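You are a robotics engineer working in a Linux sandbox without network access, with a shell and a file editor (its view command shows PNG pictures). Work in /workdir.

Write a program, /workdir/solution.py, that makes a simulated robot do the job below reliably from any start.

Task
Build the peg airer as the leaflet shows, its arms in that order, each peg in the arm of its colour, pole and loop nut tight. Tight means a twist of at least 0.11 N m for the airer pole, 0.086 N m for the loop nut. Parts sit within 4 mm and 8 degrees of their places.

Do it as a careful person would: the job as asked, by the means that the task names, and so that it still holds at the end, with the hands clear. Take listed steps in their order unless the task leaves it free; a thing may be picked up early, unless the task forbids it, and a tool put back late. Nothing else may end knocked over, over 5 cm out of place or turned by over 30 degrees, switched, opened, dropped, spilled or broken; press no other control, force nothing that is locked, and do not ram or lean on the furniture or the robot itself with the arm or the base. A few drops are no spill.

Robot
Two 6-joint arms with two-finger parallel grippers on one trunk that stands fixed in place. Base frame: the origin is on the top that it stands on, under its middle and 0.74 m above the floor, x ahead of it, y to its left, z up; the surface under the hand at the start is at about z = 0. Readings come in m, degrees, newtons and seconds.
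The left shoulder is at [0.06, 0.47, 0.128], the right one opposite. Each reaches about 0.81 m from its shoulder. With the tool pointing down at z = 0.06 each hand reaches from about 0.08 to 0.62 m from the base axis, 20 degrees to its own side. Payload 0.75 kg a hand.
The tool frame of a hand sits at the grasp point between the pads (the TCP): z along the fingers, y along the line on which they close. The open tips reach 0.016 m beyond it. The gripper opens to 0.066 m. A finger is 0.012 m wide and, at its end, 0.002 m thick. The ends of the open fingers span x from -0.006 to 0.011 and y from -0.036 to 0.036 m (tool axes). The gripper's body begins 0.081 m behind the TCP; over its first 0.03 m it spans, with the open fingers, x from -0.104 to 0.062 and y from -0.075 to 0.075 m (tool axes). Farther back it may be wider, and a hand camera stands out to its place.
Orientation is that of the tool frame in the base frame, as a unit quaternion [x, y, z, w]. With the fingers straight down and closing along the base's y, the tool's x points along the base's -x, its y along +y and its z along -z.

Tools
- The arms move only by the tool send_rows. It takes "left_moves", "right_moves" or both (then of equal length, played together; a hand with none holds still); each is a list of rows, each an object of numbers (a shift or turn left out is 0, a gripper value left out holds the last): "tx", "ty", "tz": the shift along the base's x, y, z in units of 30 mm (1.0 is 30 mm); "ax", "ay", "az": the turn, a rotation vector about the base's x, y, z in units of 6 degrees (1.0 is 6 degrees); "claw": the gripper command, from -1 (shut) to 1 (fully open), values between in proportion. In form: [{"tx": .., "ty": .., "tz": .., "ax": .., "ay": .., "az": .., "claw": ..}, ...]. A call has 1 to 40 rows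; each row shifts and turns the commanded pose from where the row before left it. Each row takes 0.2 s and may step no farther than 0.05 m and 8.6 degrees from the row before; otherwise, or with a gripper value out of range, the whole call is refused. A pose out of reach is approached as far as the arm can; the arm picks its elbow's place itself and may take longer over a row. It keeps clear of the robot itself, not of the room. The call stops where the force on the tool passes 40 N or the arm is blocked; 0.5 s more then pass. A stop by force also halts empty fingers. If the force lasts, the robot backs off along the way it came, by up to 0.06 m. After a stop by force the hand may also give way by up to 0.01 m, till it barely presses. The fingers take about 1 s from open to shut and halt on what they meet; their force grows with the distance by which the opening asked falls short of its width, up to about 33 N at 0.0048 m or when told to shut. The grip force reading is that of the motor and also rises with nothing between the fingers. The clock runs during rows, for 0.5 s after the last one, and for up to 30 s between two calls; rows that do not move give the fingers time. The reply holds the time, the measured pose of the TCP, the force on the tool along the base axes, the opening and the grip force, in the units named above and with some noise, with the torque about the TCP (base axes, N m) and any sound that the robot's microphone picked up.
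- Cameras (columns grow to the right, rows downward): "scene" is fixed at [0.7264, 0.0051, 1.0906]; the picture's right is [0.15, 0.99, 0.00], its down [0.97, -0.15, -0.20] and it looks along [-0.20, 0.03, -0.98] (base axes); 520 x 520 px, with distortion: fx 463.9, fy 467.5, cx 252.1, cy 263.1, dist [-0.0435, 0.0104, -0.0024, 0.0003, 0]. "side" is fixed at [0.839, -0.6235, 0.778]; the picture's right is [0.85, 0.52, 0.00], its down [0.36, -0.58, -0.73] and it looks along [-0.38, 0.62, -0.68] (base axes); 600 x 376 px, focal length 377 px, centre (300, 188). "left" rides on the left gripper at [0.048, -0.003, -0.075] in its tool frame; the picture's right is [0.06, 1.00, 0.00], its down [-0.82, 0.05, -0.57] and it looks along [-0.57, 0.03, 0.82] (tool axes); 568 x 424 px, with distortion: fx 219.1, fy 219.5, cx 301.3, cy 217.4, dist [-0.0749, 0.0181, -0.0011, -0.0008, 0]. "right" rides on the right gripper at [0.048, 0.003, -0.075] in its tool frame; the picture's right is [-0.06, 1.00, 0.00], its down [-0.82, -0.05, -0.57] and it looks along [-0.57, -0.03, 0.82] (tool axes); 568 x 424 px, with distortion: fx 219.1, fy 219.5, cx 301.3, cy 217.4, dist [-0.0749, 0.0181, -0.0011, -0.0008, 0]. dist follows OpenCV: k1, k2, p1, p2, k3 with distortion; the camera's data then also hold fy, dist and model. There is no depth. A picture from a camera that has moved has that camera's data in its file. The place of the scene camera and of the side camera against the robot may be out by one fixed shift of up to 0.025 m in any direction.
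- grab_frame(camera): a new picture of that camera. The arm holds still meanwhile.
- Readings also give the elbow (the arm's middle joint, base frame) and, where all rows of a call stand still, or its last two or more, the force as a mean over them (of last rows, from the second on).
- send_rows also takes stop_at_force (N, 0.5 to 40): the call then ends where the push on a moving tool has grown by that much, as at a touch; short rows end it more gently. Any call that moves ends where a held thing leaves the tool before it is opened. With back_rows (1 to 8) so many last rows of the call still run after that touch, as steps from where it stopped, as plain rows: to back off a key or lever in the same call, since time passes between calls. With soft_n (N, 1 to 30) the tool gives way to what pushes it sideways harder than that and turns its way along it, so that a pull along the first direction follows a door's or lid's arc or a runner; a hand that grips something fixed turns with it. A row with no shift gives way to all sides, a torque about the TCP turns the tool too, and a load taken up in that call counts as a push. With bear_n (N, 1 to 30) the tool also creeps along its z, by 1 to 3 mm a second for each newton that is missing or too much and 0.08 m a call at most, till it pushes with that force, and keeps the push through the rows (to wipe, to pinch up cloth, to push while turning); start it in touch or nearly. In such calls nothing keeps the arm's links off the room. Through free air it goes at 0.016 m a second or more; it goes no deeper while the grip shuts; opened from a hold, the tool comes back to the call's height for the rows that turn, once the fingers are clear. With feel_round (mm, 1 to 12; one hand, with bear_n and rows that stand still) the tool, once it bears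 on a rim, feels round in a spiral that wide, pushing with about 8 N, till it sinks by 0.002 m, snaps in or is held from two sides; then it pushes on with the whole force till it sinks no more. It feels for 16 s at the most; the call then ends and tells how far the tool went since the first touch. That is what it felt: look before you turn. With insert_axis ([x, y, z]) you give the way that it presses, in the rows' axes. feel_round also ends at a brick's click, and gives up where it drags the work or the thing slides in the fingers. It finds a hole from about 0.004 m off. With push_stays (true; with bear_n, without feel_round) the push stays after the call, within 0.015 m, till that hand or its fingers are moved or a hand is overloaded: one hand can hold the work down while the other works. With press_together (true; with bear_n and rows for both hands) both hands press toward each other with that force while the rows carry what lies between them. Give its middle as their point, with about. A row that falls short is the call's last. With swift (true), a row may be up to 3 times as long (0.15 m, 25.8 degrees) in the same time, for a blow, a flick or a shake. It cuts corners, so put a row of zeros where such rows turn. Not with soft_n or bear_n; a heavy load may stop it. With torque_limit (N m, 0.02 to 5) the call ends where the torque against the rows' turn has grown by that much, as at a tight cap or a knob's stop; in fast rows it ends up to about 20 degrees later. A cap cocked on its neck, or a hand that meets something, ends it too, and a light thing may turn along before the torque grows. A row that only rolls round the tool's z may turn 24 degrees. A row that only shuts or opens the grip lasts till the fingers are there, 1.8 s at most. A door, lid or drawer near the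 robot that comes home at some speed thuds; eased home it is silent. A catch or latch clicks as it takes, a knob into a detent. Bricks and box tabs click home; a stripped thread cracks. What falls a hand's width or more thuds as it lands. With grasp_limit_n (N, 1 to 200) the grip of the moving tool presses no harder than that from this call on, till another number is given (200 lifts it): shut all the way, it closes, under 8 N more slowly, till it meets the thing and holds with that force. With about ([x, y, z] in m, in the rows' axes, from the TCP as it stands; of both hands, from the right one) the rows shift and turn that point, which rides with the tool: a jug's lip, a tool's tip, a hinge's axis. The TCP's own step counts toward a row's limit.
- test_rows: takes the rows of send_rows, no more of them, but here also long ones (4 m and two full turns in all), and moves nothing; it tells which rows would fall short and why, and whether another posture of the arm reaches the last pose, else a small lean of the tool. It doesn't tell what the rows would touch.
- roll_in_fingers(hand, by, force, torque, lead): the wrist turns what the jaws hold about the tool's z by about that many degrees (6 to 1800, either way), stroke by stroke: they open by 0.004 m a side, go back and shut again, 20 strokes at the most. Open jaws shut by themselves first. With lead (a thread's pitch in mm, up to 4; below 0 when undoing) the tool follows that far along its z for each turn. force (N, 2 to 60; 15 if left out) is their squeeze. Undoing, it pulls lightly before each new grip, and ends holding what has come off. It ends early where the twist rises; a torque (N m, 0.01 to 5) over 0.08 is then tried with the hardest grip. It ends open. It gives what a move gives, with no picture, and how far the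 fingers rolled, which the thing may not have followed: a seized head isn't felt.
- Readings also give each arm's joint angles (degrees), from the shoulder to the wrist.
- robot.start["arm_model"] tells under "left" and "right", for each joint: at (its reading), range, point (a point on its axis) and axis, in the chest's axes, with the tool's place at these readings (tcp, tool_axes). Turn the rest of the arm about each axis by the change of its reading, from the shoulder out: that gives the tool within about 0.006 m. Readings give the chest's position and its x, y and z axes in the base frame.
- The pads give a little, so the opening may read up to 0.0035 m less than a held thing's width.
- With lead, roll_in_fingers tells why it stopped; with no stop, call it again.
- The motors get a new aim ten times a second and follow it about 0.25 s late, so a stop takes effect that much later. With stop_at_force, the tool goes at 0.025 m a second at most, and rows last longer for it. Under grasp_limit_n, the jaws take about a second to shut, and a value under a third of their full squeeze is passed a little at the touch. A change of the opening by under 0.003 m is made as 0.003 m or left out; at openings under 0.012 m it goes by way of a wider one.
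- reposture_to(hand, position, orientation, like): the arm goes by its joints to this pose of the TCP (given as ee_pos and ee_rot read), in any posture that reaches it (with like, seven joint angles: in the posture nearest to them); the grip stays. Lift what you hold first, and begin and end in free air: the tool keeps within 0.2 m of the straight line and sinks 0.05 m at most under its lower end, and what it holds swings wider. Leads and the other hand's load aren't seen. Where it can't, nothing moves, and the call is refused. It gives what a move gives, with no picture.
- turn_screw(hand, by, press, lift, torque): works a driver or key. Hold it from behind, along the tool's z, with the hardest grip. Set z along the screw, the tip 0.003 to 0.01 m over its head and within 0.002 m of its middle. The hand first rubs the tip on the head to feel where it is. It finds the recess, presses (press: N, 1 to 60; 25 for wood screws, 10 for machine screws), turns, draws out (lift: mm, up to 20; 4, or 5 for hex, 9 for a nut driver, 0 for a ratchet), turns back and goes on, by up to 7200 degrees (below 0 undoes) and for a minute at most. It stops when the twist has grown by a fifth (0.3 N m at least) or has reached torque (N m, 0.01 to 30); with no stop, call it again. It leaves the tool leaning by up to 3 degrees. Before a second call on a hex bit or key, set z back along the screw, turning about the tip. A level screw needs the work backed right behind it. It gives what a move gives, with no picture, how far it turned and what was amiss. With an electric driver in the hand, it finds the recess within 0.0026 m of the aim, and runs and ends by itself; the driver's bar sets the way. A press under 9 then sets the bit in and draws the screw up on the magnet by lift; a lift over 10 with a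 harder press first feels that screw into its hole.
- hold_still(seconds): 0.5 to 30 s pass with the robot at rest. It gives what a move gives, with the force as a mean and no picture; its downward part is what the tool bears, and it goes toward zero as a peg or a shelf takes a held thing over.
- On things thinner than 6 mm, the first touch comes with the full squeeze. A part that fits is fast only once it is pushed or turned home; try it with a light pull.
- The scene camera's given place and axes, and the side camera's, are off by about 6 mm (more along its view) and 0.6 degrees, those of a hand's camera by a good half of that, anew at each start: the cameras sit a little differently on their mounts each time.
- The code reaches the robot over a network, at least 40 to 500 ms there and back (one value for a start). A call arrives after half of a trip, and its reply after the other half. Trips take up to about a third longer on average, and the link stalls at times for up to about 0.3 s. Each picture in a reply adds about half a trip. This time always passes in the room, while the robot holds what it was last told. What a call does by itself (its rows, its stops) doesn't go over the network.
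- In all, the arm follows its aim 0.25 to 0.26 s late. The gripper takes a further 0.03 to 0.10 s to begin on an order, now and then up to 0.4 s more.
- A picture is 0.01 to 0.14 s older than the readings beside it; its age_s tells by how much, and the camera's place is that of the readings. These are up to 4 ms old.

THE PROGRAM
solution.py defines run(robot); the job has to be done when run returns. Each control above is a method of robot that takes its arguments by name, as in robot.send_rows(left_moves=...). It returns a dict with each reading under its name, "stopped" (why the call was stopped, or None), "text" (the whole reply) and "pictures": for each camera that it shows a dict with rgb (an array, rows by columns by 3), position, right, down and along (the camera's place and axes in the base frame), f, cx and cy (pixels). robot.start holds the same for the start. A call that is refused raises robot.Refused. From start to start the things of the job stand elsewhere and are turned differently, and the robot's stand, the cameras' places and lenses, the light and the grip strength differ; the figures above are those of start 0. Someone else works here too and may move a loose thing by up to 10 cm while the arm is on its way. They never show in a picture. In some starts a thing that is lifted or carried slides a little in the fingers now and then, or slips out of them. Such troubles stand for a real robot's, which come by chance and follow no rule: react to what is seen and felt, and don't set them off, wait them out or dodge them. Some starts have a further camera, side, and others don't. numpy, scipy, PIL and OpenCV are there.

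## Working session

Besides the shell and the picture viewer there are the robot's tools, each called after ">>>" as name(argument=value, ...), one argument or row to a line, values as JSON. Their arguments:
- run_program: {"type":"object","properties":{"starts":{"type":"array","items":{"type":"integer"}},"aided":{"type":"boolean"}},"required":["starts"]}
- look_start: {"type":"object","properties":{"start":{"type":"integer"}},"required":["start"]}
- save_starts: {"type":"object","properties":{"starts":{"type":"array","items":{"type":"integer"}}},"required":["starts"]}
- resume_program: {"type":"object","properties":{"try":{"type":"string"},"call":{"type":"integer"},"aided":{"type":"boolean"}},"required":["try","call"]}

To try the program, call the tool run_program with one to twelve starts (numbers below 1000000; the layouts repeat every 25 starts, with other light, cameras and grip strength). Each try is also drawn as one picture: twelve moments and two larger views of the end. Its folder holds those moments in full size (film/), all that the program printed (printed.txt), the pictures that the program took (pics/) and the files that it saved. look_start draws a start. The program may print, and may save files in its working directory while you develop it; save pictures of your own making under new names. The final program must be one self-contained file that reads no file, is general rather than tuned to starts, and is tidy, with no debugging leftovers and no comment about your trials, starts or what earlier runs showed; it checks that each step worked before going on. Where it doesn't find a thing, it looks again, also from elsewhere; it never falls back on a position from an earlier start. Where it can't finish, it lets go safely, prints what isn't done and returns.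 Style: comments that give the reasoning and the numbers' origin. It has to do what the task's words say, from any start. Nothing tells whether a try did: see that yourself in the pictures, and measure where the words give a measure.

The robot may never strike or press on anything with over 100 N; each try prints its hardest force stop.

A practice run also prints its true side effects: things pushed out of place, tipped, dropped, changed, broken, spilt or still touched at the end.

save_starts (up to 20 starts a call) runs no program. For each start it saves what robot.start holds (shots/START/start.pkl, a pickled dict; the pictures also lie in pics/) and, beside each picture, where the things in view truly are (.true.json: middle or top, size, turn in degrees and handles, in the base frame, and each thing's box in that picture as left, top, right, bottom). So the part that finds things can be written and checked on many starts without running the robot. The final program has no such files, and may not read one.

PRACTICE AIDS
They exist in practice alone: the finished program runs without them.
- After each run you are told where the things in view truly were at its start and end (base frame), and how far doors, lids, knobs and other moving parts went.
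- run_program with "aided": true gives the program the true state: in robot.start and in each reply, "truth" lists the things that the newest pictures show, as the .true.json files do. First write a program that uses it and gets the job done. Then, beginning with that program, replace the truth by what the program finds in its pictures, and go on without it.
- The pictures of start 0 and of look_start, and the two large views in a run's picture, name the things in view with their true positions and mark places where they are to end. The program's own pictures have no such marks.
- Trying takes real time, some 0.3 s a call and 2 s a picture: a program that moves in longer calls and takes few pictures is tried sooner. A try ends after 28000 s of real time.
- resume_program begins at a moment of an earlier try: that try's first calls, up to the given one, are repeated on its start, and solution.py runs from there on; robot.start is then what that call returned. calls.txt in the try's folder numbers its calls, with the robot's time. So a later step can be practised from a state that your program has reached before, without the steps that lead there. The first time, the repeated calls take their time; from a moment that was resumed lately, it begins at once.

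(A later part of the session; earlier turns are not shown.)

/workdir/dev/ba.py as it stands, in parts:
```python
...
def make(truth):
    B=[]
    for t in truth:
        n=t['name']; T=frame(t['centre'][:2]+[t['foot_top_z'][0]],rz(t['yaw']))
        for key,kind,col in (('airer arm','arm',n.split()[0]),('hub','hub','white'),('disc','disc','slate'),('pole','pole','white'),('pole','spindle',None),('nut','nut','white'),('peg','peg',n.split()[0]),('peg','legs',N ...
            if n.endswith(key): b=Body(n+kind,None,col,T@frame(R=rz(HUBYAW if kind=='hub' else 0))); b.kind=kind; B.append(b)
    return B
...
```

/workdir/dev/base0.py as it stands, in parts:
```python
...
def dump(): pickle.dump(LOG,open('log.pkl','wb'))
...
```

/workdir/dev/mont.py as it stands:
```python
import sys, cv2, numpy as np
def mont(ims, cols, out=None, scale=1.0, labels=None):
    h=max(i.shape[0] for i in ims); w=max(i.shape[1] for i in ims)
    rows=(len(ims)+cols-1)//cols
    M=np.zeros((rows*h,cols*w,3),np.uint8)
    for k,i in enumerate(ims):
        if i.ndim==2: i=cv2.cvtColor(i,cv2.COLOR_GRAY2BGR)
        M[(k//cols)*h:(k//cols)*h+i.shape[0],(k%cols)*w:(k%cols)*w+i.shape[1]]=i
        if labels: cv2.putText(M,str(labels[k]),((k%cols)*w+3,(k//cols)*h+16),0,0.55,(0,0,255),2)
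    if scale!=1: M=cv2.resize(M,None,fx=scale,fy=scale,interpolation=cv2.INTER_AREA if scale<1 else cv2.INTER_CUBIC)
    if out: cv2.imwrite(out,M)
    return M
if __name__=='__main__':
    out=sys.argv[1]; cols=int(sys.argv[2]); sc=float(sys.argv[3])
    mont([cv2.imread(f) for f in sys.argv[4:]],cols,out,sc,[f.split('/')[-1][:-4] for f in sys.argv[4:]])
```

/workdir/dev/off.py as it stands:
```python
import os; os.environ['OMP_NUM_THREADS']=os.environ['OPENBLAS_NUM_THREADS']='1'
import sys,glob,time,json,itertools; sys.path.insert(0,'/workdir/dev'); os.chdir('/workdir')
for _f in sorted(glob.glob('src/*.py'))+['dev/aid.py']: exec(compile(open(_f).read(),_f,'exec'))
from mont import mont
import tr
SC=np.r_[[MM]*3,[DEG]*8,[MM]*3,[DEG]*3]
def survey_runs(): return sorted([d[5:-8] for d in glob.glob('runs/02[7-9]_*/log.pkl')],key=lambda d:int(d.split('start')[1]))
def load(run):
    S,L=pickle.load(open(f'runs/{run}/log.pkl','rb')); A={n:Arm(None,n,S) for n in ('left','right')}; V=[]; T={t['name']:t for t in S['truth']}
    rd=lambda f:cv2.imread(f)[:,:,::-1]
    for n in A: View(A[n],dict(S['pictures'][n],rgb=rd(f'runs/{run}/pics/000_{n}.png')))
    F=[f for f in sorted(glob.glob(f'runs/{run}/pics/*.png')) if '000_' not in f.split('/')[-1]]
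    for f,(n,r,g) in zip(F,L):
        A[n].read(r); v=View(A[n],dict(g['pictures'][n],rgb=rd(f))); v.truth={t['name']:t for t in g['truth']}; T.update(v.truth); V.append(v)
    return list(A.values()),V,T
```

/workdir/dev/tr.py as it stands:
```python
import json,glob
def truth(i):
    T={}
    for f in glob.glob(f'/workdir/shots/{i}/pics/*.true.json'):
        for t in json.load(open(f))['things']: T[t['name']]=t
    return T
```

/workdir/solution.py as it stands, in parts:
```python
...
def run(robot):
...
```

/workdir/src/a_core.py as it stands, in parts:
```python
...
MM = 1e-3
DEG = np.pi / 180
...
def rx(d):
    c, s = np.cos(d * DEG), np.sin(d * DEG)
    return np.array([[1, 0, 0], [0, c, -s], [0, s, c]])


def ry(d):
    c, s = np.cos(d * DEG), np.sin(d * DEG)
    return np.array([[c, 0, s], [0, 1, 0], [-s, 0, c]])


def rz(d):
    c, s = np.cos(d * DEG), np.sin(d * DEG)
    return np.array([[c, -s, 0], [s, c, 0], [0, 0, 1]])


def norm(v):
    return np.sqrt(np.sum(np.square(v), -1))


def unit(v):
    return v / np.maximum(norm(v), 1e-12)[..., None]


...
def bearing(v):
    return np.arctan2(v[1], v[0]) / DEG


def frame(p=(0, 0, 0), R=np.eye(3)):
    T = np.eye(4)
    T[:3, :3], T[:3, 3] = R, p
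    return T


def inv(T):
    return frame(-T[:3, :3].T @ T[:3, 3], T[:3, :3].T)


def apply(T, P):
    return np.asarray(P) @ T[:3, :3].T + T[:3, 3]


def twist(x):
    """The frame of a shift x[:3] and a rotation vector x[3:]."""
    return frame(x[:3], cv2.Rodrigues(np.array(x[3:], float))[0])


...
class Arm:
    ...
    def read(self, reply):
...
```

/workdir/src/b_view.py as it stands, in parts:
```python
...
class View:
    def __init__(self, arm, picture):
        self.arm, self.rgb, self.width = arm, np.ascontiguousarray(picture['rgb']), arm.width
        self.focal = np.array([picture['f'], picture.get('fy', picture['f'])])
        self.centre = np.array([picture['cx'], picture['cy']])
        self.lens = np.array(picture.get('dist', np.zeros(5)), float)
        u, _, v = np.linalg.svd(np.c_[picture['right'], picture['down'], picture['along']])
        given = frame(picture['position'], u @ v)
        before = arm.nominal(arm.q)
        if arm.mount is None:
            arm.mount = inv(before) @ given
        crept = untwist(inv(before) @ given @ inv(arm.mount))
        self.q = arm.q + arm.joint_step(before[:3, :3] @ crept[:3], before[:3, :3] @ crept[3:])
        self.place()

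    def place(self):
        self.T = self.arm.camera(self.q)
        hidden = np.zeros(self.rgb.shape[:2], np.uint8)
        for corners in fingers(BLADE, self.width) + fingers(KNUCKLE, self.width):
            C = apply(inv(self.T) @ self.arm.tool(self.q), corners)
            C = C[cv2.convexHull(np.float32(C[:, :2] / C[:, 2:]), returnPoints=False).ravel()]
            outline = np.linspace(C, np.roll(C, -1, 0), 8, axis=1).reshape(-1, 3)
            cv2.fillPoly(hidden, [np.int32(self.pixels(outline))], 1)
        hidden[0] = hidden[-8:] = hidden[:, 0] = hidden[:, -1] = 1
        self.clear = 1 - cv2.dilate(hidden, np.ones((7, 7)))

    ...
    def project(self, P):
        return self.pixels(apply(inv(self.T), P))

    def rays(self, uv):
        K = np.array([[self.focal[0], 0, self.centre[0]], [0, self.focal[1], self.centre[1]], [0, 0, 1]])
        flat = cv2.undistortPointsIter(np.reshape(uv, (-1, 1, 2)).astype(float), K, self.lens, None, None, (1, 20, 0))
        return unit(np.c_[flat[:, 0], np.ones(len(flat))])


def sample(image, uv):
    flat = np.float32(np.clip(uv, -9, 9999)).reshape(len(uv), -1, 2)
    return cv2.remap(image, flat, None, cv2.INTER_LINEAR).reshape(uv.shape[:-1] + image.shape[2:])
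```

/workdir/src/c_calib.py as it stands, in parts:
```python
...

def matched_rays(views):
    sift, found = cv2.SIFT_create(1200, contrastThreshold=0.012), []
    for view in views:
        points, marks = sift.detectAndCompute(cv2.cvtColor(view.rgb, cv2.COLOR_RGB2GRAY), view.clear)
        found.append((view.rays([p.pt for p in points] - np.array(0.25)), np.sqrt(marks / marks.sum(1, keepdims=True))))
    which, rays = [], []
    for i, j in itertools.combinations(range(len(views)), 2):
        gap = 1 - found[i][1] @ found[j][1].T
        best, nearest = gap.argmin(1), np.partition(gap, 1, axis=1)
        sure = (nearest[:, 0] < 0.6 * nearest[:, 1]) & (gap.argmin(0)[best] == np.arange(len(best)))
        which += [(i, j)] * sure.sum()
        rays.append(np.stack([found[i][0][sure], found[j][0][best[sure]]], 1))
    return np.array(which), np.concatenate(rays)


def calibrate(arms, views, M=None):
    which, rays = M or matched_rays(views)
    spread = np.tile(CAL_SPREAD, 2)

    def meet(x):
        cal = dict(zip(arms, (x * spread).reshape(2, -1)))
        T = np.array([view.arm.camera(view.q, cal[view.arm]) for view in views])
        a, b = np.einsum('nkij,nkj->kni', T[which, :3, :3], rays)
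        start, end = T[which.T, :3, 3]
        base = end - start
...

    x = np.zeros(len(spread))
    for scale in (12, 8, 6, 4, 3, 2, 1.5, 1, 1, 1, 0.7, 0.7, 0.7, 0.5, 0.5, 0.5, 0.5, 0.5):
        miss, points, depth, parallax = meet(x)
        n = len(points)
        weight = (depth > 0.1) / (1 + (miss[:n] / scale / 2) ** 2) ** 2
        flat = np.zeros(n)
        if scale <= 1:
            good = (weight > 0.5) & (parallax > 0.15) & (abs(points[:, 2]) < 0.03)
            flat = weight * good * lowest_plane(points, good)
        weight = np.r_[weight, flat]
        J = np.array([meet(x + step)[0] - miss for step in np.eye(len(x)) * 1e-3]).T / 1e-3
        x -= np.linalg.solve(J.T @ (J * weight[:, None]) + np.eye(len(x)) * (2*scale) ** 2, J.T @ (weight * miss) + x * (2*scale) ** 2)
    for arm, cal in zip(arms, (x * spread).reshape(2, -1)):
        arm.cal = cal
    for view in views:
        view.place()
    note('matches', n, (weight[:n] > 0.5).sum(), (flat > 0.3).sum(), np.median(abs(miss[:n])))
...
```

```bash
cd /workdir && mkdir -p cache && cat >> dev/off.py <<'E'
def cached(run,redo=False):
    A,V,T=load(run); f=f'cache/{run}.pkl'
    if redo or not os.path.exists(f):
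        P=calibrate(A,V); pickle.dump(([a.cal for a in A],P),open(f,'wb'))
    C,P=pickle.load(open(f,'rb'))
    for a,c in zip(A,C): a.cal=c
    for v in V: v.place()
    return A,V,T,P
def pmap(f,X):
    import multiprocessing as mp; cv2.setNumThreads(0)
    with mp.get_context('fork').Pool(2) as p: return p.map(f,X,1)
E
cat > /tmp/f.py <<'E'
exec(open('/workdir/dev/off.py').read())
note=lambda *a:None
def job(run):
    A,V,T,P=cached(run); s=[]
    h=np.array(T['airer hub']['centre']); R=rz(T['airer hub']['yaw']-90)
    for a in A:
        W=[v for v in V if v.arm is a]
        def col(P):
            C=np.concatenate([sample(v.rgb,v.project(P))[sample(v.clear,v.project(P))>0] for v in W]); return np.median(C,0)
        g=np.array([(x,y,0) for x in np.linspace(-.02,.02,9) for y in np.linspace(-.02,.02,9)])
        tray=col(h*[1,1,0]+R@[.03,.065,0]+g) if a.name=='left' else col(np.array(T['pink airer arm']['centre'])*[1,1,0]+(g*[.3,3,1]+[-.085,0,0])@rz(T['pink airer arm']['yaw']).T)
        wood=col([.6,0,0]+g*2); F=np.array([v.rgb[(v.clear==0)&(v.rgb.max(2)<110)&(v.rgb.max(2)>20)&(np.arange(424)>200)[:,None]].mean(0) for v in W]); f=F.mean(0)
        c=np.concatenate([v.rgb[v.clear>0][::7] for v in W]).astype(float); c=c[(c.max(1)<250)&(c.min(1)>60)]; l=np.log(c[:,[0,2]]/c[:,1:2]); m=np.log(f[[0,2]]/f[1])
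        for k in range(10): m=l[norm(l-m)<.07].mean(0)
        r=lambda c:'%3d %5.2f %5.2f'%(c[1],np.log(c[0]/c[1]),np.log(c[2]/c[1]))
        s.append(f'{run[9:]:4}{a.name[0]} fing {r(f)} sd {np.log(F[:,0]/F[:,2]).std():.2f} tray {r(tray)} wood {r(wood)} mode {m.round(2)} '+' '.join('%.1f'%x for x in (a.cal/SC)[2:14]))
    return '\n'.join(s)
print('\n'.join(pmap(job,survey_runs())))
E
python3 /tmp/f.py
```

```text
0   l fing  48  0.04 -0.04 sd 0.02 tray 174 -0.04  0.04 wood 214  0.13 -0.23 mode [-0.01  0.01] -0.4 -0.2 -0.1 -0.8 0.8 -0.6 1.3 -1.1 0.6 0.1 1.9 -0.1
0   r fing  42  0.07 -0.06 sd 0.02 tray 135 -0.01  0.00 wood 187  0.14 -0.23 mode [ 0.02 -0.01] 4.8 -0.4 0.2 1.1 0.3 -0.2 -4.2 -0.5 4.7 3.1 1.4 -5.7
25  l fing  36  0.10 -0.06 sd 0.03 tray 113  0.01  0.03 wood 128  0.22 -0.25 mode [ 0.04 -0.01] -0.5 -0.2 -0.1 -0.7 0.9 -0.7 1.2 -1.1 0.2 2.1 -4.3 -2.0
25  r fing  34  0.11 -0.07 sd 0.03 tray  94  0.01  0.01 wood 142  0.19 -0.25 mode [ 0.05 -0.02] 3.3 -0.4 0.3 1.1 0.2 -0.1 -4.4 -0.5 4.6 -2.7 0.6 -0.7
102 l fing  46  0.01 -0.01 sd 0.03 tray 165 -0.05  0.06 wood 196  0.12 -0.23 mode [-0.  0.] 1.3 0.2 0.0 -0.7 -0.0 0.2 1.6 -0.2 -2.3 1.4 0.9 2.0
102 r fing  49  0.02 -0.03 sd 0.03 tray 156 -0.04  0.01 wood 207  0.10 -0.21 mode [-0.   -0.01] 0.9 -0.0 -0.4 -0.0 0.4 0.2 -0.2 1.1 -0.4 -3.7 -1.5 0.2
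103 l fing  39  0.25 -0.19 sd 0.02 tray 145  0.14 -0.08 wood 183  0.28 -0.34 mode [ 0.16 -0.11] 0.4 0.1 0.2 -0.5 -0.2 0.1 1.5 0.3 -1.7 -1.0 0.6 -7.1
103 r fing  39  0.06 -0.05 sd 0.02 tray 146 -0.01  0.01 wood 185  0.11 -0.22 mode [0.01 0.  ] -0.6 -0.1 0.6 0.3 -0.6 0.0 -1.1 1.0 -1.5 -3.7 -0.1 5.9
106 l fing  41  0.16 -0.12 sd 0.02 tray 162  0.07 -0.02 wood 197  0.23 -0.30 mode [ 0.09 -0.05] -2.7 -0.4 0.2 0.9 0.2 -0.4 -3.9 0.1 -2.2 1.4 2.6 -1.3
106 r fing  47  0.02 -0.03 sd 0.02 tray 157 -0.06  0.03 wood 212  0.09 -0.20 mode [-0.02  0.01] 1.5 -0.3 0.2 0.0 0.2 -0.4 -1.1 1.2 1.6 -2.9 -1.2 2.8
107 l fing  36  0.09 -0.08 sd 0.03 tray 120 -0.01  0.03 wood 136  0.19 -0.27 mode [ 0.02 -0.02] 4.3 -0.0 0.9 0.3 -0.2 0.1 -1.8 1.2 -0.5 4.0 -1.2 -2.9
107 r fing  41  0.06 -0.06 sd 0.02 tray 119 -0.03  0.00 wood 172  0.15 -0.22 mode [ 0.01 -0.01] 0.3 -0.1 0.5 1.0 -0.1 0.0 -4.2 1.5 -0.7 2.3 1.7 1.4
108 l fing  39 -0.04 -0.00 sd 0.03 tray 131 -0.13  0.11 wood 169  0.07 -0.19 mode [-0.06  0.02] 0.8 -0.1 0.1 0.7 -0.2 0.1 -3.0 -0.3 3.4 1.2 2.4 1.3
108 r fing  36  0.04 -0.05 sd 0.03 tray 155  0.01 -0.03 wood 136  0.14 -0.20 mode [-0.01  0.  ] 1.1 0.2 -0.1 -0.7 -0.0 0.5 1.5 0.2 -1.7 2.0 -2.2 2.9
109 l fing  45 -0.01  0.00 sd 0.02 tray 158 -0.09  0.08 wood 201  0.09 -0.19 mode [-0.01  0.  ] -0.7 0.1 0.1 0.0 0.1 -0.4 1.1 -1.7 -2.7 3.9 -0.3 -1.5
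109 r fing  45 -0.03  0.01 sd 0.02 tray 144 -0.11  0.09 wood 196  0.07 -0.17 mode [-0.03  0.01] -1.1 0.1 -0.1 -0.5 0.1 -0.5 2.7 -2.7 3.0 2.1 -0.4 -4.3
110 l fing  46  0.04 -0.04 sd 0.02 tray 171 -0.03  0.04 wood 201  0.13 -0.23 mode [-0.01  0.  ] -0.7 0.2 0.2 -0.6 -0.3 0.1 3.0 0.3 -2.8 4.4 -0.7 5.8
110 r fing  43  0.07 -0.06 sd 0.02 tray 138 -0.01  0.01 wood 192  0.11 -0.23 mode [ 0.01 -0.01] -0.2 -0.0 0.1 -0.2 -0.3 0.2 1.7 -0.3 -1.1 3.2 -4.1 -1.6
111 l fing  43  0.06 -0.06 sd 0.02 tray 160 -0.02  0.02 wood 187  0.15 -0.25 mode [ 0.01 -0.01] 1.4 0.1 -0.1 0.2 0.2 0.1 -1.1 0.6 5.6 2.9 0.2 -7.8
111 r fing  41  0.07 -0.06 sd 0.02 tray 125 -0.01  0.00 wood 184  0.12 -0.23 mode [ 0.02 -0.01] -0.2 -0.1 0.2 1.4 0.1 -0.3 -4.3 0.1 3.3 -2.1 -0.0 6.6
113 l fing  35  0.08 -0.07 sd 0.03 tray 122 -0.01  0.03 wood 157  0.15 -0.26 mode [ 0.02 -0.01] 1.3 -0.1 0.7 0.1 -0.3 -0.1 -0.2 1.2 0.8 3.5 3.3 -2.4
113 r fing  42  0.07 -0.06 sd 0.02 tray 127 -0.01  0.02 wood 185  0.13 -0.24 mode [ 0.02 -0.01] 1.9 -0.2 -0.1 1.0 0.6 -0.4 -2.8 0.1 1.2 4.0 -0.4 5.6
114 l fing  37  0.09 -0.14 sd 0.03 tray 143  0.01 -0.04 wood 153  0.19 -0.34 mode [ 0.02 -0.06] -0.3 0.1 0.3 -1.4 0.3 -0.3 4.7 0.9 1.0 2.9 1.5 -1.3
114 r fing  41  0.11 -0.16 sd 0.02 tray 137  0.03 -0.07 wood 160  0.19 -0.34 mode [ 0.05 -0.08] 2.9 -0.0 0.2 -0.1 -0.1 0.4 0.9 0.7 2.0 -2.4 5.0 -7.7
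117 l fing  37  0.10 -0.05 sd 0.02 tray 128  0.00  0.05 wood 155  0.19 -0.25 mode [ 0.06 -0.03] 0.9 -0.0 -0.1 0.4 0.4 -0.3 -0.7 0.9 0.7 0.7 1.3 -4.5
117 r fing  41  0.06 -0.04 sd 0.02 tray 123 -0.02  0.06 wood 179  0.15 -0.23 mode [ 0.02 -0.  ] -0.0 -0.0 0.1 0.6 0.1 -0.3 -1.3 -0.9 0.3 -0.4 -0.4 1.9
121 l fing  38  0.09 -0.07 sd 0.03 tray 156  0.02  0.01 wood 160  0.18 -0.25 mode [ 0.03 -0.01] 2.8 0.1 -0.1 -1.1 0.2 0.3 2.8 -1.9 -0.7 2.3 1.6 -0.8
121 r fing  42  0.04 -0.06 sd 0.03 tray 144 -0.01  0.02 wood 155  0.13 -0.22 mode [-0.01 -0.  ] 1.3 0.3 -0.0 -1.5 0.3 -0.1 4.2 2.1 -0.4 -1.4 2.3 -2.2
123 l fing  44  0.10 -0.05 sd 0.03 tray 169  0.02  0.02 wood 202  0.16 -0.23 mode [ 0.05 -0.  ] 2.0 -0.0 0.2 -0.1 -0.1 0.1 0.5 -0.7 0.9 2.8 3.1 -0.6
123 r fing  38  0.07 -0.05 sd 0.03 tray 124 -0.01  0.04 wood 166  0.13 -0.23 mode [ 0.03 -0.01] -0.7 -0.0 0.5 -0.5 -0.5 -0.2 1.8 -0.3 1.3 -1.1 0.3 -0.1
124 l fing  46  0.08 -0.07 sd 0.02 tray 165  0.01  0.01 wood 207  0.10 -0.25 mode [ 0.02 -0.01] 0.7 -0.0 0.2 0.8 -0.0 -0.2 -1.8 1.2 4.8 6.9 2.2 -3.2
124 r fing  48  0.11 -0.13 sd 0.02 tray 174  0.03 -0.04 wood 219  0.15 -0.32 mode [ 0.05 -0.06] 0.6 0.0 0.0 0.2 0.0 -0.0 0.0 -0.7 3.0 2.5 0.9 0.7
```

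```bash
cd /workdir && python3 - <<'E'
s=open('/workdir/src/b_view.py').read()
s=s.replace("""        self.place()

    def place""","""        self.place()
        dark = self.rgb[(self.clear == 0) & (self.rgb.max(2) < 110) & (self.rgb.max(2) > 20)].mean(0)
        self.gain = np.float32((dark.mean() / dark) ** 0.85)
        self.smooth = cv2.GaussianBlur(self.rgb, (0, 0), 0.6)

    def colours(self, uv):
        return sample(self.smooth, uv) * self.gain

    def shows(self, uv):
        return sample(self.clear, uv) > 0

    def place""")
s=s.replace("""    flat = np.float32(np.clip(uv, -9, 9999)).reshape(len(uv), -1, 2)
    return cv2.remap(image, flat, None, cv2.INTER_LINEAR).reshape(uv.shape[:-1] + image.shape[2:])""","""    shape = uv.shape[:-1] + image.shape[2:]
    if not uv.size:
        return np.zeros(shape)
    return cv2.remap(image, np.float32(np.clip(uv, -9, 9999)).reshape(len(uv), -1, 2), None, cv2.INTER_LINEAR).reshape(shape)


def likeness(colour, rgb):
    r, g, b = np.moveaxis(rgb + 6, -1, 0)
    s = r + g + b
    if colour == 'red': return (r-np.maximum(g,b)-np.maximum(g-b,0))/s*3
    if colour == 'yellow': return (np.minimum(g,r)-b-.8*np.abs(r-g))/s*4
    if colour == 'green': return (g-np.maximum(r,b))/s*4
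    if colour == 'blue': return (b-r)/s*3
    if colour == 'slate': return (b-r)/s*6
    if colour == 'pink': return (np.minimum((r-g)*.5,b-g))/s*20
    if colour == 'white': return np.log(np.minimum(r,b))*1.5
    if colour == 'grey': return (b-r)/s*5""")
open('/workdir/src/b_view.py','w').write(s)
E
cat > src/d_shapes.py <<'E'


# ---------------------------------------------------------------- shapes

def joined(pieces):
    """Pieces of outline as four arrays: points, tangents and the normals of the two faces that meet there."""
    return [np.concatenate(column) for column in zip(*[np.broadcast_arrays(*piece) for piece in pieces])]


def spaced(length, pitch=5 * MM):
    """Fractions along an edge, as a column, that keep off its corners."""
    n = int(np.clip(length / pitch, 3, 24))
    return np.arange(1, n + 1)[:, None] / (n + 1)


def circle(n):
    a = (np.arange(n) + 0.5) * 2 * np.pi / n
    return np.c_[np.cos(a), np.sin(a), np.zeros(n)]


class Round:
    """An upright cylinder, tube or cone; sizes in mm."""

    def __init__(self, radius, low, high, top=None, bore=0, x=0):
        self.radius, self.low, self.high, self.bore, self.middle = radius * MM, low * MM, high * MM, bore * MM, X * x * MM
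        self.slope = 0 if top is None else (top - radius) / (high - low)

    def radius_at(self, z):
        return self.radius + self.slope * (z - self.low)

    def distance(self, P):
        out, z = norm(P[..., :2] - self.middle[:2]), P[..., 2]
        d = np.maximum((out - self.radius_at(z)) / np.hypot(1, self.slope), np.maximum(self.low - z, z - self.high))
        return np.maximum(d, self.bore - out) if self.bore else d

    def edges(self, eye):
        U = circle(int(20 + 800 * self.radius))
        pieces = []
        for z, face in ((self.low, -Z), (self.high, Z)):
            pieces.append((self.middle + U * self.radius_at(z) + Z * z, np.cross(Z, U), unit(U - self.slope * Z), face))
            if self.bore:
                pieces.append((self.middle + U * self.bore + Z * z, np.cross(Z, U), -U, face))
        z = self.low + (self.high - self.low) * spaced(self.high - self.low)
        graze = np.arccos(np.clip(self.radius_at(eye[2]) / norm((eye - self.middle)[:2]), -1, 1)) / DEG
        for side in (1, -1):
            u = rz(bearing(eye - self.middle) + side * graze) @ X
            P = self.middle + u * self.radius_at(z) + Z * z
            normal, bend = unit(u - self.slope * Z), 0.02 * unit(eye - P)
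            pieces.append((P, unit(Z + self.slope * u), normal + bend, normal - bend))
        return joined(pieces)


class Block:
    def __init__(self, low, high, axes=np.eye(3)):
        self.middle, self.half, self.axes = np.add(high, low) * MM / 2, np.subtract(high, low) * MM / 2, axes

    def distance(self, P):
        return (abs(P @ self.axes - self.middle) - self.half).max(-1)

    def edges(self, eye):
        pieces = [(self.middle + self.half * (a * (2 * spaced(2 * a @ self.half) - 1) + i * b + j * c), a, i * b, j * c)
                  for a, b, c in ((X, Y, Z), (Y, Z, X), (Z, X, Y)) for i in (1, -1) for j in (1, -1)]
        return [column @ self.axes.T for column in joined(pieces)]


class Pocket(Block):
    def distance(self, P):
        return np.ones(P.shape[:-1])

    def edges(self, eye):
        P, along, a, b = super().edges(eye)
        mouth = (a + b)[:, 2] > 0
        inward = Z - (a + b)[mouth]
        return P[mouth], along[mouth], Z + 0.01 * inward, 0.01 * inward - Z


class Loop:
    def __init__(self, radius, wire, height):
        self.radius, self.wire, self.height = radius * MM, wire * MM, height * MM

    def distance(self, P):
        return np.hypot(np.hypot(P[..., 0], P[..., 2] - self.height) - self.radius, P[..., 1]) - self.wire

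    def edges(self, eye):
        U = circle(32)[:, [0, 2, 1]]
        core, along = U * self.radius + Z * self.height, np.cross(Y, U)
        sight = unit(eye - core)
        return joined([(core + self.wire * n, along, n + 0.1 * sight, n - 0.1 * sight)
                       for n in (unit(np.cross(along, sight)), unit(np.cross(sight, along)))])


SHAPES = {
    'foot': ([Round(68, 0, 10.7)], [Round(68, 10.7, 21, top=16), Round(4, 21, 32)]),
    'pole': ([Round(11, 0, 90)], [Round(6, 90, 140), Round(4, 140, 152)]),
    'hub': ([Round(36, 0, 24)] + [Pocket((15.35, -5, 6), (29.3, 5, 24), rz(72 * k)) for k in range(5)], [Round(11.3, 24, 37)]),
    'arm': ([Block((-6.5, -6, 18), (115, 6, 32)), Block((-6.5, -4.5, 0), (6.5, 4.5, 18)), Round(15, 18, 32, bore=10.6, x=127.5)], []),
    'disc': ([Round(26, 0, 12)], []),
    'nut': ([Round(13, 0, 14), Loop(14.6, 3.6, 31)], []),
    'peg': ([Round(13, 64.5, 75.5), Round(9.5, 50, 64.5), Round(5.5, 0, 50, top=8.5)], []),
    'parts tray': ([Block((-120, -135, 0), (120, 135, 4)), Block((-126, -118, 69), (-94, 118, 74))], []),
    'arm tray': ([Block((-105, -130, 0), (105, 130, 4))], []),
}


class Body:
    def __init__(self, kind, colour, T=None):
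        self.kind, self.colour, self.T = kind, colour, T
        self.drawn, unseen = SHAPES[kind]
        self.solids = self.drawn + unseen

    def distance(self, P):
        P = apply(inv(self.T), P)
        return np.min([solid.distance(P) for solid in self.solids], 0)

    def outline(self, view, others=()):
        """The points of the outline that the view can show, and the way out of the body at each."""
        eye, R = view.T[:3, 3], self.T[:3, :3]
        edges = [solid.edges(apply(inv(self.T), eye)) for solid in self.drawn]
        mouth = np.concatenate([np.full(len(e[0]), isinstance(s, Pocket)) for s, e in zip(self.drawn, edges)])
        P, along, a, b = [column @ R.T for column in joined(edges)]
        P += self.T[:3, 3]
        sight = unit(eye - P)
        out = unit(np.cross(along, sight))
        out *= np.sign(np.sum(out * (a + b), 1))[:, None]
        keep = (np.sum(a * sight, 1) * np.sum(b * sight, 1) < 0) & view.shows(view.project(P))
        P, along, out, sight, mouth = P[keep], along[keep], out[keep], sight[keep], mouth[keep]
        beside = (P + 0.3 * MM * np.where(mouth[:, None], R[:, 2], out))[:, None]
        ray = sight[:, None] * (np.r_[0:4, 4:40:3, 40:160:6] * MM)[:, None]
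        keep = (self.distance(beside + ray).min(1) > 0) & (mouth | (self.distance(beside - ray).min(1) > 0))
        for other in others:
            if other is not self and norm(other.T[:3, 3] - self.T[:3, 3]) < 0.25:
                keep &= other.distance(beside + ray[:, 4:]).min(1) > 0
        return P[keep], along[keep], out[keep]


def edge_search(view, uv, normal, colour, reach):
    steps = np.arange(-reach - 2, reach + 2.1, 0.5)
    line = uv[:, None] + normal[:, None] * steps[:, None]
    profile = np.mean([view.colours(line + k * normal[:, None, ::-1] * [-1, 1]) for k in (-1, 0, 1)], 0)
    change = norm(profile[:, 2:] - profile[:, :-2])[:, 2:-2]
    like = likeness(colour, profile)
    before, here, after, steps = change[:, :-2], change[:, 1:-1], change[:, 2:], steps[4:-4]
    worth = (here >= before) * (here > after) * here / (here + 10) * np.clip(like[:, :-8] - like[:, 8:], 0, 1)
    pick = np.arange(len(uv)), (worth * np.exp(-0.5 * (steps / reach) ** 2)).argmax(1)
    bulge = np.maximum(2 * here - before - after, 1e-6)
    return steps[pick[1]] + 0.25 * np.clip((after - before) / bulge, -1, 1)[pick], worth[pick]


def fit(body, views, spread, others=(), pivot=None, reaches=(8, 5, 3, 2)):
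    start = body.T
    pivot = frame(start[:3, 3]) if pivot is None else pivot
    spread = np.array(spread) * np.repeat([MM, DEG], 3)
    x = np.zeros(6)
    for reach in reaches:
        rows, misses, worths = [np.zeros((0, 6))], [[]], [[]]
        for view in views:
            P, along, out = body.outline(view, others)
            if len(P) < 5:
                continue
            uv = view.project(P)
            slope = (view.project(P[:, None] + np.eye(3) * 1e-4) - uv[:, None]) / 1e-4
            normal = unit(np.einsum('ni,nij->nj', along, slope))[:, ::-1] * [-1, 1]
            pull = np.einsum('nij,nj->ni', slope, normal)
            side = np.sign(np.sum(pull * out, 1))[:, None]
            miss, worth = edge_search(view, uv, normal * side, body.colour, reach)
            rows.append(side * np.c_[pull @ pivot[:3, :3], np.cross(P - pivot[:3, 3], pull) @ pivot[:3, :3]] * spread)
            misses.append(miss), worths.append(worth)
        J, miss, worth = np.concatenate(rows), np.concatenate(misses), np.concatenate(worths)
        step = np.zeros(6)
        for _ in range(5):
            weight = worth / (1 + ((miss - J @ step) / (reach / 4)) ** 2)
            step = np.linalg.solve(J.T @ (J * weight[:, None]) + 2*np.eye(6), J.T @ (weight * miss) - 2*x)
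        x += step
        body.T = pivot @ twist(x * spread) @ inv(pivot) @ start
    return np.sum((abs(miss - J @ step) < 1.2) & (worth > 0.08)) / (len(miss) + 5), len(miss)
E
cat >> dev/off.py <<'E'
def bodies_from(T):
    B={}
    for n,t in T.items():
        F=frame(t['centre'][:2]+[t['foot_top_z'][0]],rz(t['yaw'])); k=n.split()[-1]; c=n.split()[0]
        if t['tilt']>5 or k=='leaflet': continue
        if k=='tray': k=n[6:]; c='grey'; F=F@frame(R=rz(-90*(k=='parts tray')))
        if k=='arm': F=F@frame([-.068,0,0])
        if k=='hub': F=F@frame(R=rz(-18))
        B[n]=Body(k,{'foot':'slate','disc':'slate','hub':'white','nut':'white','pole':'white'}.get(k,c),F)
    return B
def rigid(P,Q):
    "2D rigid transform taking P to Q"
    p,q=P[:,:2].mean(0),Q[:,:2].mean(0); a=np.angle(np.sum(((Q[:,:2]-q)@[1,1j])*np.conj((P[:,:2]-p)@[1,1j]))); R=rz(a/DEG)
    return frame(np.r_[q,0]-R@np.r_[p,0],R)
def overlay(v,B,others=(),k=2,box=None):
    im=cv2.resize(v.rgb[:,:,::-1],None,fx=k,fy=k,interpolation=cv2.INTER_CUBIC)
    for b in B:
        for p in v.project(b.outline(v,others)[0]): cv2.circle(im,tuple(np.round(((p+.5)*k-.5)*16).astype(int).tolist()),14,(0,0,0),-1,cv2.LINE_AA,4)
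    if box is not None: im=cv2.getRectSubPix(im,(box[1],box[1]),tuple(((v.project(box[0])+.5)*k).tolist()))
    return im
E
cat > /tmp/f.py <<'E'
exec(open('/workdir/dev/off.py').read())
note=lambda *a:None
def job(run):
    A,V,T,P=cached(run,len(sys.argv)>1); B=bodies_from(T); N=[n for n in B if 'tray' not in n]; N.sort(key=lambda n:(B[n].kind=='peg',B[n].kind,n)); mid=lambda b:apply(b.T,[.068*(b.kind=='arm'),0,0]); P0=np.array([mid(B[n]) for n in N]); S=[]; t=time.time()
    for n in N:
        b=B[n]; S.append(fit(b,[v for v in V if norm(v.T[:3,3]-mid(b))<.5],[10,10,5,.01,.01,5],B.values())[0])
    P1=np.array([mid(B[n]) for n in N]); G=rigid(P0,P1); E=(P1-apply(G,P0))/MM
    pickle.dump((G,{n:B[n].T if n in N else G@B[n].T for n in B}),open(f'cache/{run}.fit','wb'))
    return f'{run[9:]:4} xy '+' '.join('%.1f'%e for e in norm(E[:,:2]))+' z '+' '.join('%4.1f'%e for e in E[:,2])+' s '+' '.join('%d'%(s*100) for s in S)+' t%.0f'%(time.time()-t)
print('\n'.join(pmap(job,survey_runs())))
E
cp /tmp/f.py dev/ev_fit.py
python3 - <<'E'
s=open('/workdir/src/c_calib.py').read()
s=s.replace("""(abs(points[:, 2]) < 0.03)
""","""(abs(points[:, 2]) < 0.03) & wooden
""").replace("which, rays = M or","which, rays, wooden = M or").replace("""        found.append((view.rays([p.pt for p in points] - np.array(0.25)), np.sqrt(marks / marks.sum(1, keepdims=True))))""","""        uv = np.array([p.pt for p in points]) - 0.25
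        found.append((view.rays(uv), np.sqrt(marks / marks.sum(1, keepdims=True)), sample(bare_wood(view), uv) > 0))""").replace("""    which, rays = [], []""","""    which, rays, wooden = [], [], []""").replace("""    return np.array(which), np.concatenate(rays)""","""        wooden.append(found[i][2][sure] & found[j][2][best[sure]])
    return np.array(which), np.concatenate(rays), np.concatenate(wooden)""").replace("def matched_rays","""def bare_wood(view):
    r, g, b = np.moveaxis(np.log(cv2.blur(view.rgb, (3, 3)) * view.gain + 1), 2, 0)
    return cv2.erode(np.uint8((abs(g - b - 0.21) < 0.13) & (abs(r - g - 0.08) < 0.14)) & view.clear, np.ones((9, 9)))


def matched_rays""")
open('/workdir/src/c_calib.py','w').write(s)
E
python3 dev/ev_fit.py redo
```

```text
0    xy 0.1 0.9 0.4 0.5 0.8 0.2 0.4 0.3 0.3 0.3 0.2 0.3 0.2 0.6 0.7 z  0.8  0.8  0.9  0.8  1.1 -0.2 -0.3 -0.1  1.1  0.9 -0.6 -0.9 -0.8 -1.2 -0.2 s 85 83 69 83 90 83 87 94 86 95 80 85 75 89 84 t5
25   xy 0.7 1.2 0.8 1.0 1.3 0.3 0.1 0.5 0.7 0.8 0.5 0.7 0.5 0.7 0.4 z  0.3  0.2  0.5 -0.1  0.5  0.6  0.1  0.0  0.9  1.3 -0.6 -0.9 -1.0 -0.9 -0.6 s 87 88 85 92 88 82 86 94 89 93 81 88 75 85 78 t4
102  xy 0.9 1.1 0.5 0.9 0.8 0.5 0.4 0.5 0.5 0.5 0.6 0.7 0.5 0.6 z  0.7  0.9  0.9  0.7  1.0  0.0 -0.2 -0.0  0.7  0.9 -1.1 -0.8 -1.0 -0.4 s 89 90 63 87 92 94 89 96 91 97 81 92 81 85 t5
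103  xy 1.0 0.5 1.0 0.8 0.6 0.8 0.4 0.3 0.2 0.5 0.6 0.6 0.7 0.9 z -0.2  0.3  0.6  0.5  0.6  1.0 -0.2  0.1  1.5  1.4 -1.7 -0.1  0.4 -0.2 s 87 91 66 87 91 91 87 94 85 96 79 85 79 94 t4
106  xy 1.9 1.8 1.2 1.3 1.5 0.6 0.5 0.9 0.8 0.8 1.1 0.8 0.9 0.6 0.9 z  0.7  0.5  0.6  0.6  0.9 -0.1  0.1 -0.3  0.5  0.4 -0.1 -2.5  0.9 -0.1 -0.5 s 87 87 63 86 90 93 88 95 85 97 80 80 78 76 74 t4
107  xy 0.2 0.5 0.4 0.2 0.5 0.6 0.0 0.6 0.3 0.5 0.5 0.3 0.2 0.5 0.3 z  1.8  1.6  1.9  1.8  2.2  0.9 -0.1 -0.3 -0.0  0.1 -1.1 -0.9 -1.3 -0.6  2.1 s 83 85 85 91 87 88 89 95 93 93 83 71 77 80 52 t5
108  xy 0.4 1.0 0.9 1.3 0.6 0.5 0.8 0.6 0.4 0.4 0.5 0.7 0.3 0.8 z  0.5  0.4  0.5  0.4  0.6  0.2 -0.4 -0.3  0.5  1.2  0.1 -1.5 -0.9 -0.8 s 88 86 66 93 86 95 90 96 85 96 84 89 84 87 t4
109  xy 0.6 0.2 2.7 0.2 0.3 0.6 0.4 0.2 0.3 0.5 0.9 0.4 0.7 0.5 z  0.8  0.8 -10.9  1.2  1.3  0.1 -0.3 -0.3  0.7  0.6 -1.1 -0.9 -1.3 -0.6 s 83 81 42 82 87 92 90 96 84 96 87 85 90 89 t5
110  xy 0.7 0.4 0.5 0.3 0.7 0.2 0.2 0.3 0.5 0.7 0.3 0.1 0.4 0.6 z -0.1  0.1  0.2  0.6  0.3  0.6 -0.2 -0.3  0.6  0.9 -1.5  0.5 -1.4  1.3 s 90 89 66 87 88 91 91 94 79 94 81 85 87 77 t3
111  xy 1.2 1.1 1.1 1.2 1.2 0.6 0.4 0.7 0.7 0.6 0.6 1.1 0.8 0.7 z  0.1  0.1  0.2  0.3  0.2 -0.4 -0.7 -0.3  0.5  0.8 -1.0 -0.5  0.2 -0.5 s 82 82 68 82 82 92 84 95 84 94 89 78 87 87 t4
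113  xy 0.5 0.5 0.5 0.4 0.7 0.4 0.1 0.4 0.8 0.8 0.2 0.5 0.7 z  0.6  0.8  0.6  0.8  0.8 -0.1 -0.4 -0.7  0.1  0.7 -1.2 -0.9 -1.5 s 89 85 66 89 85 95 86 96 93 92 76 81 86 t3
114  xy 0.6 0.8 4.0 1.0 0.7 0.4 0.3 0.2 0.4 0.1 0.6 0.3 0.1 0.4 z  0.4  0.5 -3.0  0.4  1.0 -0.3 -0.9 -0.5 -0.4  0.4 -2.2 -1.1 -1.1 -0.3 s 92 94 27 96 89 96 95 98 92 96 77 85 82 91 t4
117  xy 0.3 0.5 0.7 0.9 1.0 0.7 0.4 0.4 0.8 0.7 0.5 0.6 0.5 z  0.1  0.2  0.4  0.3  0.4  0.9 -0.6  0.0  0.9  1.5 -1.5 -1.4 -0.6 s 93 89 83 95 89 91 90 97 93 94 84 81 88 t4
121  xy 0.5 1.0 2.0 0.2 0.9 0.5 0.4 0.4 0.6 0.3 0.1 0.3 0.3 0.4 z -0.3  0.5 -2.8  0.4  0.1  0.0 -0.4 -0.2 -0.1  0.8 -0.8  0.3 -1.2 -0.8 s 93 87 29 94 92 94 95 96 93 94 80 92 85 89 t3
123  xy 0.7 1.1 0.6 0.5 0.2 0.5 0.3 0.1 0.8 0.4 0.7 0.5 0.5 0.6 z  0.2  0.4  0.8  0.4  0.6 -0.0 -0.3 -0.2  0.9  0.6 -0.9 -1.1 -1.4  1.1 s 90 89 67 89 89 95 89 97 94 97 89 78 85 88 t3
124  xy 1.6 0.7 4.7 0.9 0.8 0.5 0.9 0.6 0.5 0.1 0.6 0.4 0.6 0.4 z  0.6  0.9 -1.2  0.9  1.7  0.3 -0.4 -0.3  0.9  0.7 -1.2 -0.8 -2.0 -0.3 s 87 81 30 83 81 92 87 96 90 97 89 79 79 92 t3
```

```bash
cd /workdir && cat > /tmp/f.py <<'E'
exec(open('/workdir/dev/off.py').read())
def job(run):
    A,V,T,P=cached(run); B=bodies_from(T); G,F=pickle.load(open(f'cache/{run}.fit','rb')); out={}; rng=np.random.default_rng(0)
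    for n,b in B.items(): b.T=F[n] if n!='pink airer arm' else G@b.T
    pts={'arm':[(x,0,z) for x in range(5,110,12) for z in (25,29)],'peg':[(x,y,z) for x in (-3,3) for y in (-3,3) for z in (58,66,72)],'foot':circle(12)*45+Z*14,'disc':circle(8)*17+Z*10,'hub':circle(10)*[32,32,0]+Z*22,'nut':circle(6)*6+Z*8,'pole':[(0,0,z) for z in range(10,80,10)],'parts tray':circle(10)*30+[30,0,5],'arm tray':[(x,y,5) for x in (-90,90) for y in (-60,0,60)]}
    L=[(b.colour,b,apply(b.T,np.array(pts[b.kind])*MM)) for b in B.values()]+[('wood',None,np.c_[rng.uniform(.35,.68,150),rng.uniform(-.55,.55,150),np.full(150,.002)])]
    for c,b,P in L:
        for v in V:
            uv=v.project(P); ok=v.shows(uv)&(norm(P-v.T[:3,3])<.5)
            if not ok.any(): continue
            ray=P[ok,None]+unit(v.T[:3,3]-P[ok])[:,None]*np.arange(0,.2,.006)[:,None]
            free=np.min([o.distance(ray).min(1) for o in B.values() if o is not b and not (b and 'arm tray' in o.kind)],0)>.004
            out.setdefault(c,[]).append(v.colours(uv[ok][free]))
    return {c:np.concatenate(x) for c,x in out.items()}
R=pmap(job,survey_runs()); C={c:np.concatenate([r[c] for r in R]) for c in R[0]}; pickle.dump(C,open('cache/colours.pkl','wb'))
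col=dict(wood=(60,110,150),grey=(120,120,120),white=(0,0,0),red=(0,0,255),yellow=(0,200,230),green=(0,160,0),blue=(255,0,0),pink=(220,100,255),slate=(200,170,0))
ims=[np.full((620,620,3),255,np.uint8) for k in range(3)]
for c in col:
    r,g,b=(C[c]+6).T; s=r+g+b
    for im,(x,y) in zip(ims,((310+(r-g)/s*650,310-(g-b)/s*800),(200+(r-g)/s*2000,620-s*.78),(200+(g-b)/s*1200,620-s*.78))):
        im[np.clip(y,0,619).astype(int),np.clip(x,0,619).astype(int)]=col[c]
for im,x0,k in zip(ims,(310,200,200),(65,200,120)):
    for i in range(-5,6): cv2.line(im,(x0+i*k,0),(x0+i*k,619),(200,200,200))
for i in range(-4,5): cv2.line(ims[0],(0,310+80*i),(619,310+80*i),(200,200,200))
mont(ims,3,'v/a.png')
E
python3 /tmp/f.py
```

```text
(no output)
```

View /workdir/v/a.png

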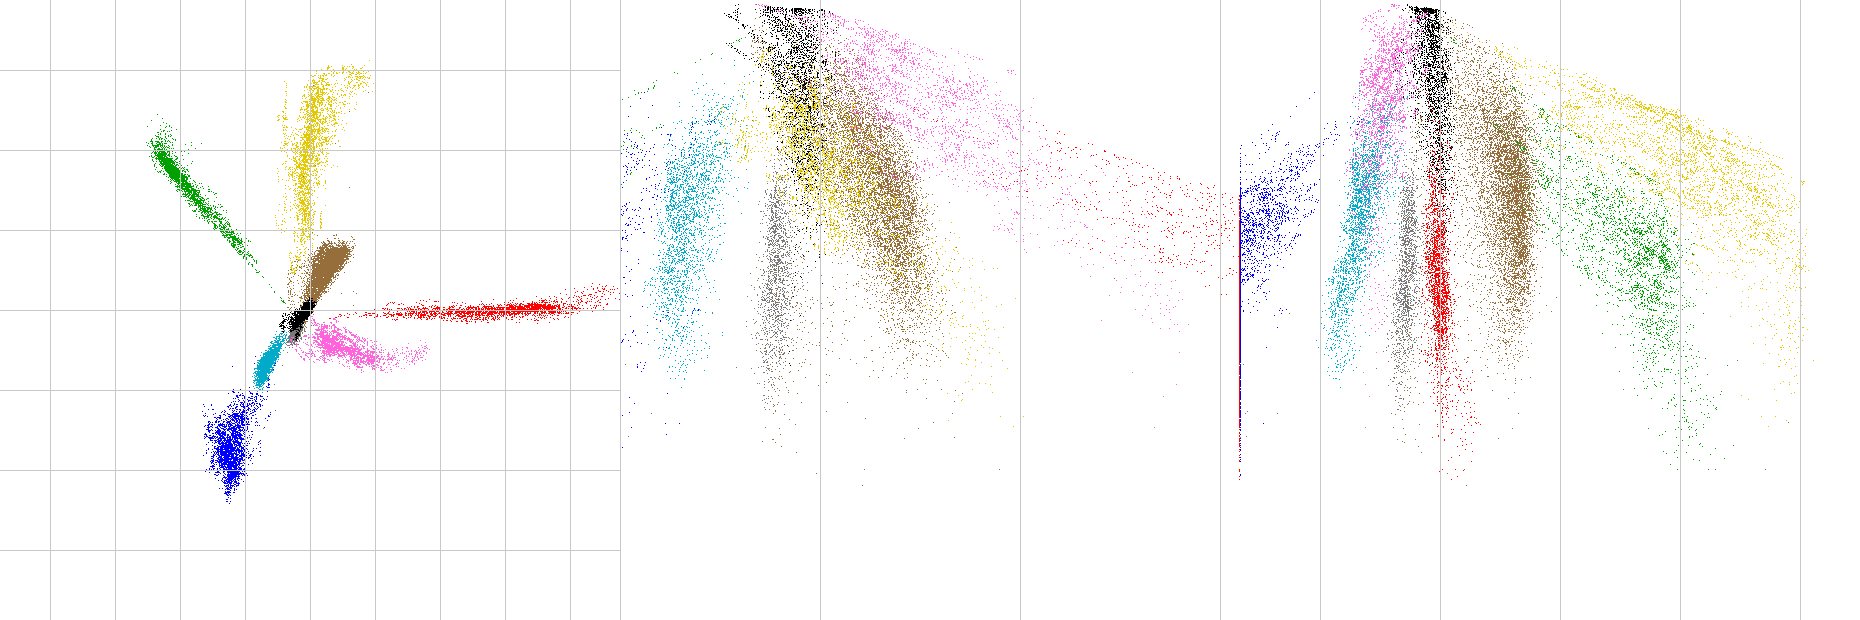

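```bash
cd /workdir && python3 - <<'E'
s=open('/workdir/src/b_view.py').read()
s=s[:s.index('def likeness')]+'''# hue, how strictly it is held to, and the saturations between which a pixel comes to count
HUES = {'red': (0, 4, 0.04, 0.16), 'yellow': (87, 1.2, 0.045, 0.12), 'green': (140, 1.5, 0.02, 0.09),
        'blue': (237, 1.5, 0.085, 0.15), 'pink': (-38, 0.7, 0.002, 0.03), 'slate': (228, 1.2, 0.018, 0.055)}


def likeness(colour, rgb):
    r, g, b = np.moveaxis(rgb + 6, -1, 0)
    u, v = (r - g) / (r + g + b), (g - b) / (r + g + b)
    if colour == 'white':
        return np.maximum(1 + 1.5 * np.log(np.minimum(r, b) / 255) - 4 * np.hypot(u, v), -1)
    if colour == 'grey':
        return np.clip(1.5 - np.hypot(u + 0.012, v + 0.02) / 0.04, 0, 1)
    hue, strict, none, full = HUES[colour]
    c, s = float(np.cos(hue * DEG)), float(np.sin(hue * DEG))
    like = np.clip((c * u + s * v - strict * abs(c * v - s * u) - none) / (full - none), 0, 1)
    deeper = {'pink': 'red', 'slate': 'blue'}.get(colour)
    return like * (1 - likeness(deeper, rgb)) if deeper else like
'''
s=s.replace("(dark.mean() / dark) ** 0.85)","(dark.mean() * np.array([1.04, 1, 0.98]) / dark) ** 0.85)")
open('/workdir/src/b_view.py','w').write(s)
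E
cat > /tmp/f.py <<'E'
exec(open('/workdir/dev/off.py').read())
import warnings; warnings.simplefilter('ignore')
def ortho(V,T,w,h,k,sel=None):
    g=np.stack(np.meshgrid(np.arange(-w,w,1/k),np.arange(h,-h,-1/k)),-1)*MM; P=apply(T,np.dstack([g,0*g[...,0]])); out=[]
    for v in V:
        uv=v.project(P); c=v.colours(uv); c[~v.shows(uv)]=np.nan; out.append(c.astype(np.float16))
    return out
def fin(L,w,h,k,step):
    im=np.nan_to_num(np.nanmean(np.array(L,np.float32),0)).clip(0,255).astype(np.uint8)[:,:,::-1].copy()
    for x in range(-(w//step)*step,w,step):
        for y in range(-(h//step)*step,h+1,step): cv2.circle(im,(int((x+w)*k),int((h-y)*k)),1,(0,0,255) if x and y else (255,0,0),-1)
    return im
O={}
for run in survey_runs()[2:12]:
    A,V,T,P=cached(run); G,F=pickle.load(open(f'cache/{run}.fit','rb'))
    if run in survey_runs()[2:5]:
      for n,z in (('airer parts tray',8),('airer parts tray',74),('airer arm tray',8),('airer arm tray',24)):
        O.setdefault((n,z),[]).extend(ortho([v for v in V if norm(v.T[:3,3]-F[n][:3,3])<.45],F[n]@frame(Z*z*MM),150,150,1.5))
    for n in F:
        if 'peg' in n and n[0] in 'r':
            for yaw in (0,90):
                W=F[n]@frame(Z*.04,rz(yaw)@rx(90)); O.setdefault(yaw,[]).extend(ortho([v for v in V if (lambda e:abs(e[2])>.55*norm(e) and abs(e[0])<.3*abs(e[2]) and norm(e)<.55)(apply(inv(W),v.T[:3,3]))],W,45,45,5))
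    if 'airer leaflet' in T and len(O.get('l',[]))<40:
        t=T['airer leaflet']; W=G@frame(t['centre'],rz(t['yaw']-90)); Q=apply(inv(W),P); Q=Q[(abs(Q)<[.1,.2,.125]).all(1)]
        for i in range(5): c=np.polyfit(Q[:,2],Q[:,0],1); e=abs(np.polyval(c,Q[:,2])-Q[:,0]); Q=Q[e<4*np.median(e)]
        print(np.arctan(c[0])/DEG,c[1],t['size'],len(Q)); O.setdefault('l',[]).extend(ortho([v for v in V if v.T[0,3]>.38 and abs(v.T[1,3])<.3],W@frame(X*c[1],ry(np.arctan(c[0])/DEG)@rz(90)@rx(90)),225,225,1))
mont([fin(L,*((150,150,1.5,20) if isinstance(k,tuple) else (225,225,1,50) if k=='l' else (45,45,5,10))) for k,L in O.items()],4,'v/a.png',1,list(O))
print(T['airer arm tray'],T['airer parts tray'])
E
python3 /tmp/f.py
```

```text
-29.877464891284696 0.02248037581979855 [0.42, 0.193, 0.265] 1399
-29.985233712885286 0.021802948654953254 [0.42, 0.193, 0.265] 1239
-29.86158198927911 0.024455916441050066 [0.42, 0.193, 0.265] 1929
-29.87199407579857 0.02418754097502973 [0.42, 0.193, 0.265] 1480
-30.03140464579092 0.023013425974910927 [0.42, 0.193, 0.265] 1494
-29.970005324922624 0.022548937740065524 [0.42, 0.193, 0.265] 1309
{'name': 'airer arm tray', 'centre': [0.496, -0.274, 0.012], 'size': [0.24, 0.27, 0.024], 'yaw': 90.0, 'tilt': 0, 'foot_top_z': [0.0, 0.024]} {'name': 'airer parts tray', 'centre': [0.51, 0.37, 0.037], 'size': [0.24, 0.27, 0.074], 'yaw': 90.0, 'tilt': 0, 'foot_top_z': [0.0, 0.074]}
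```

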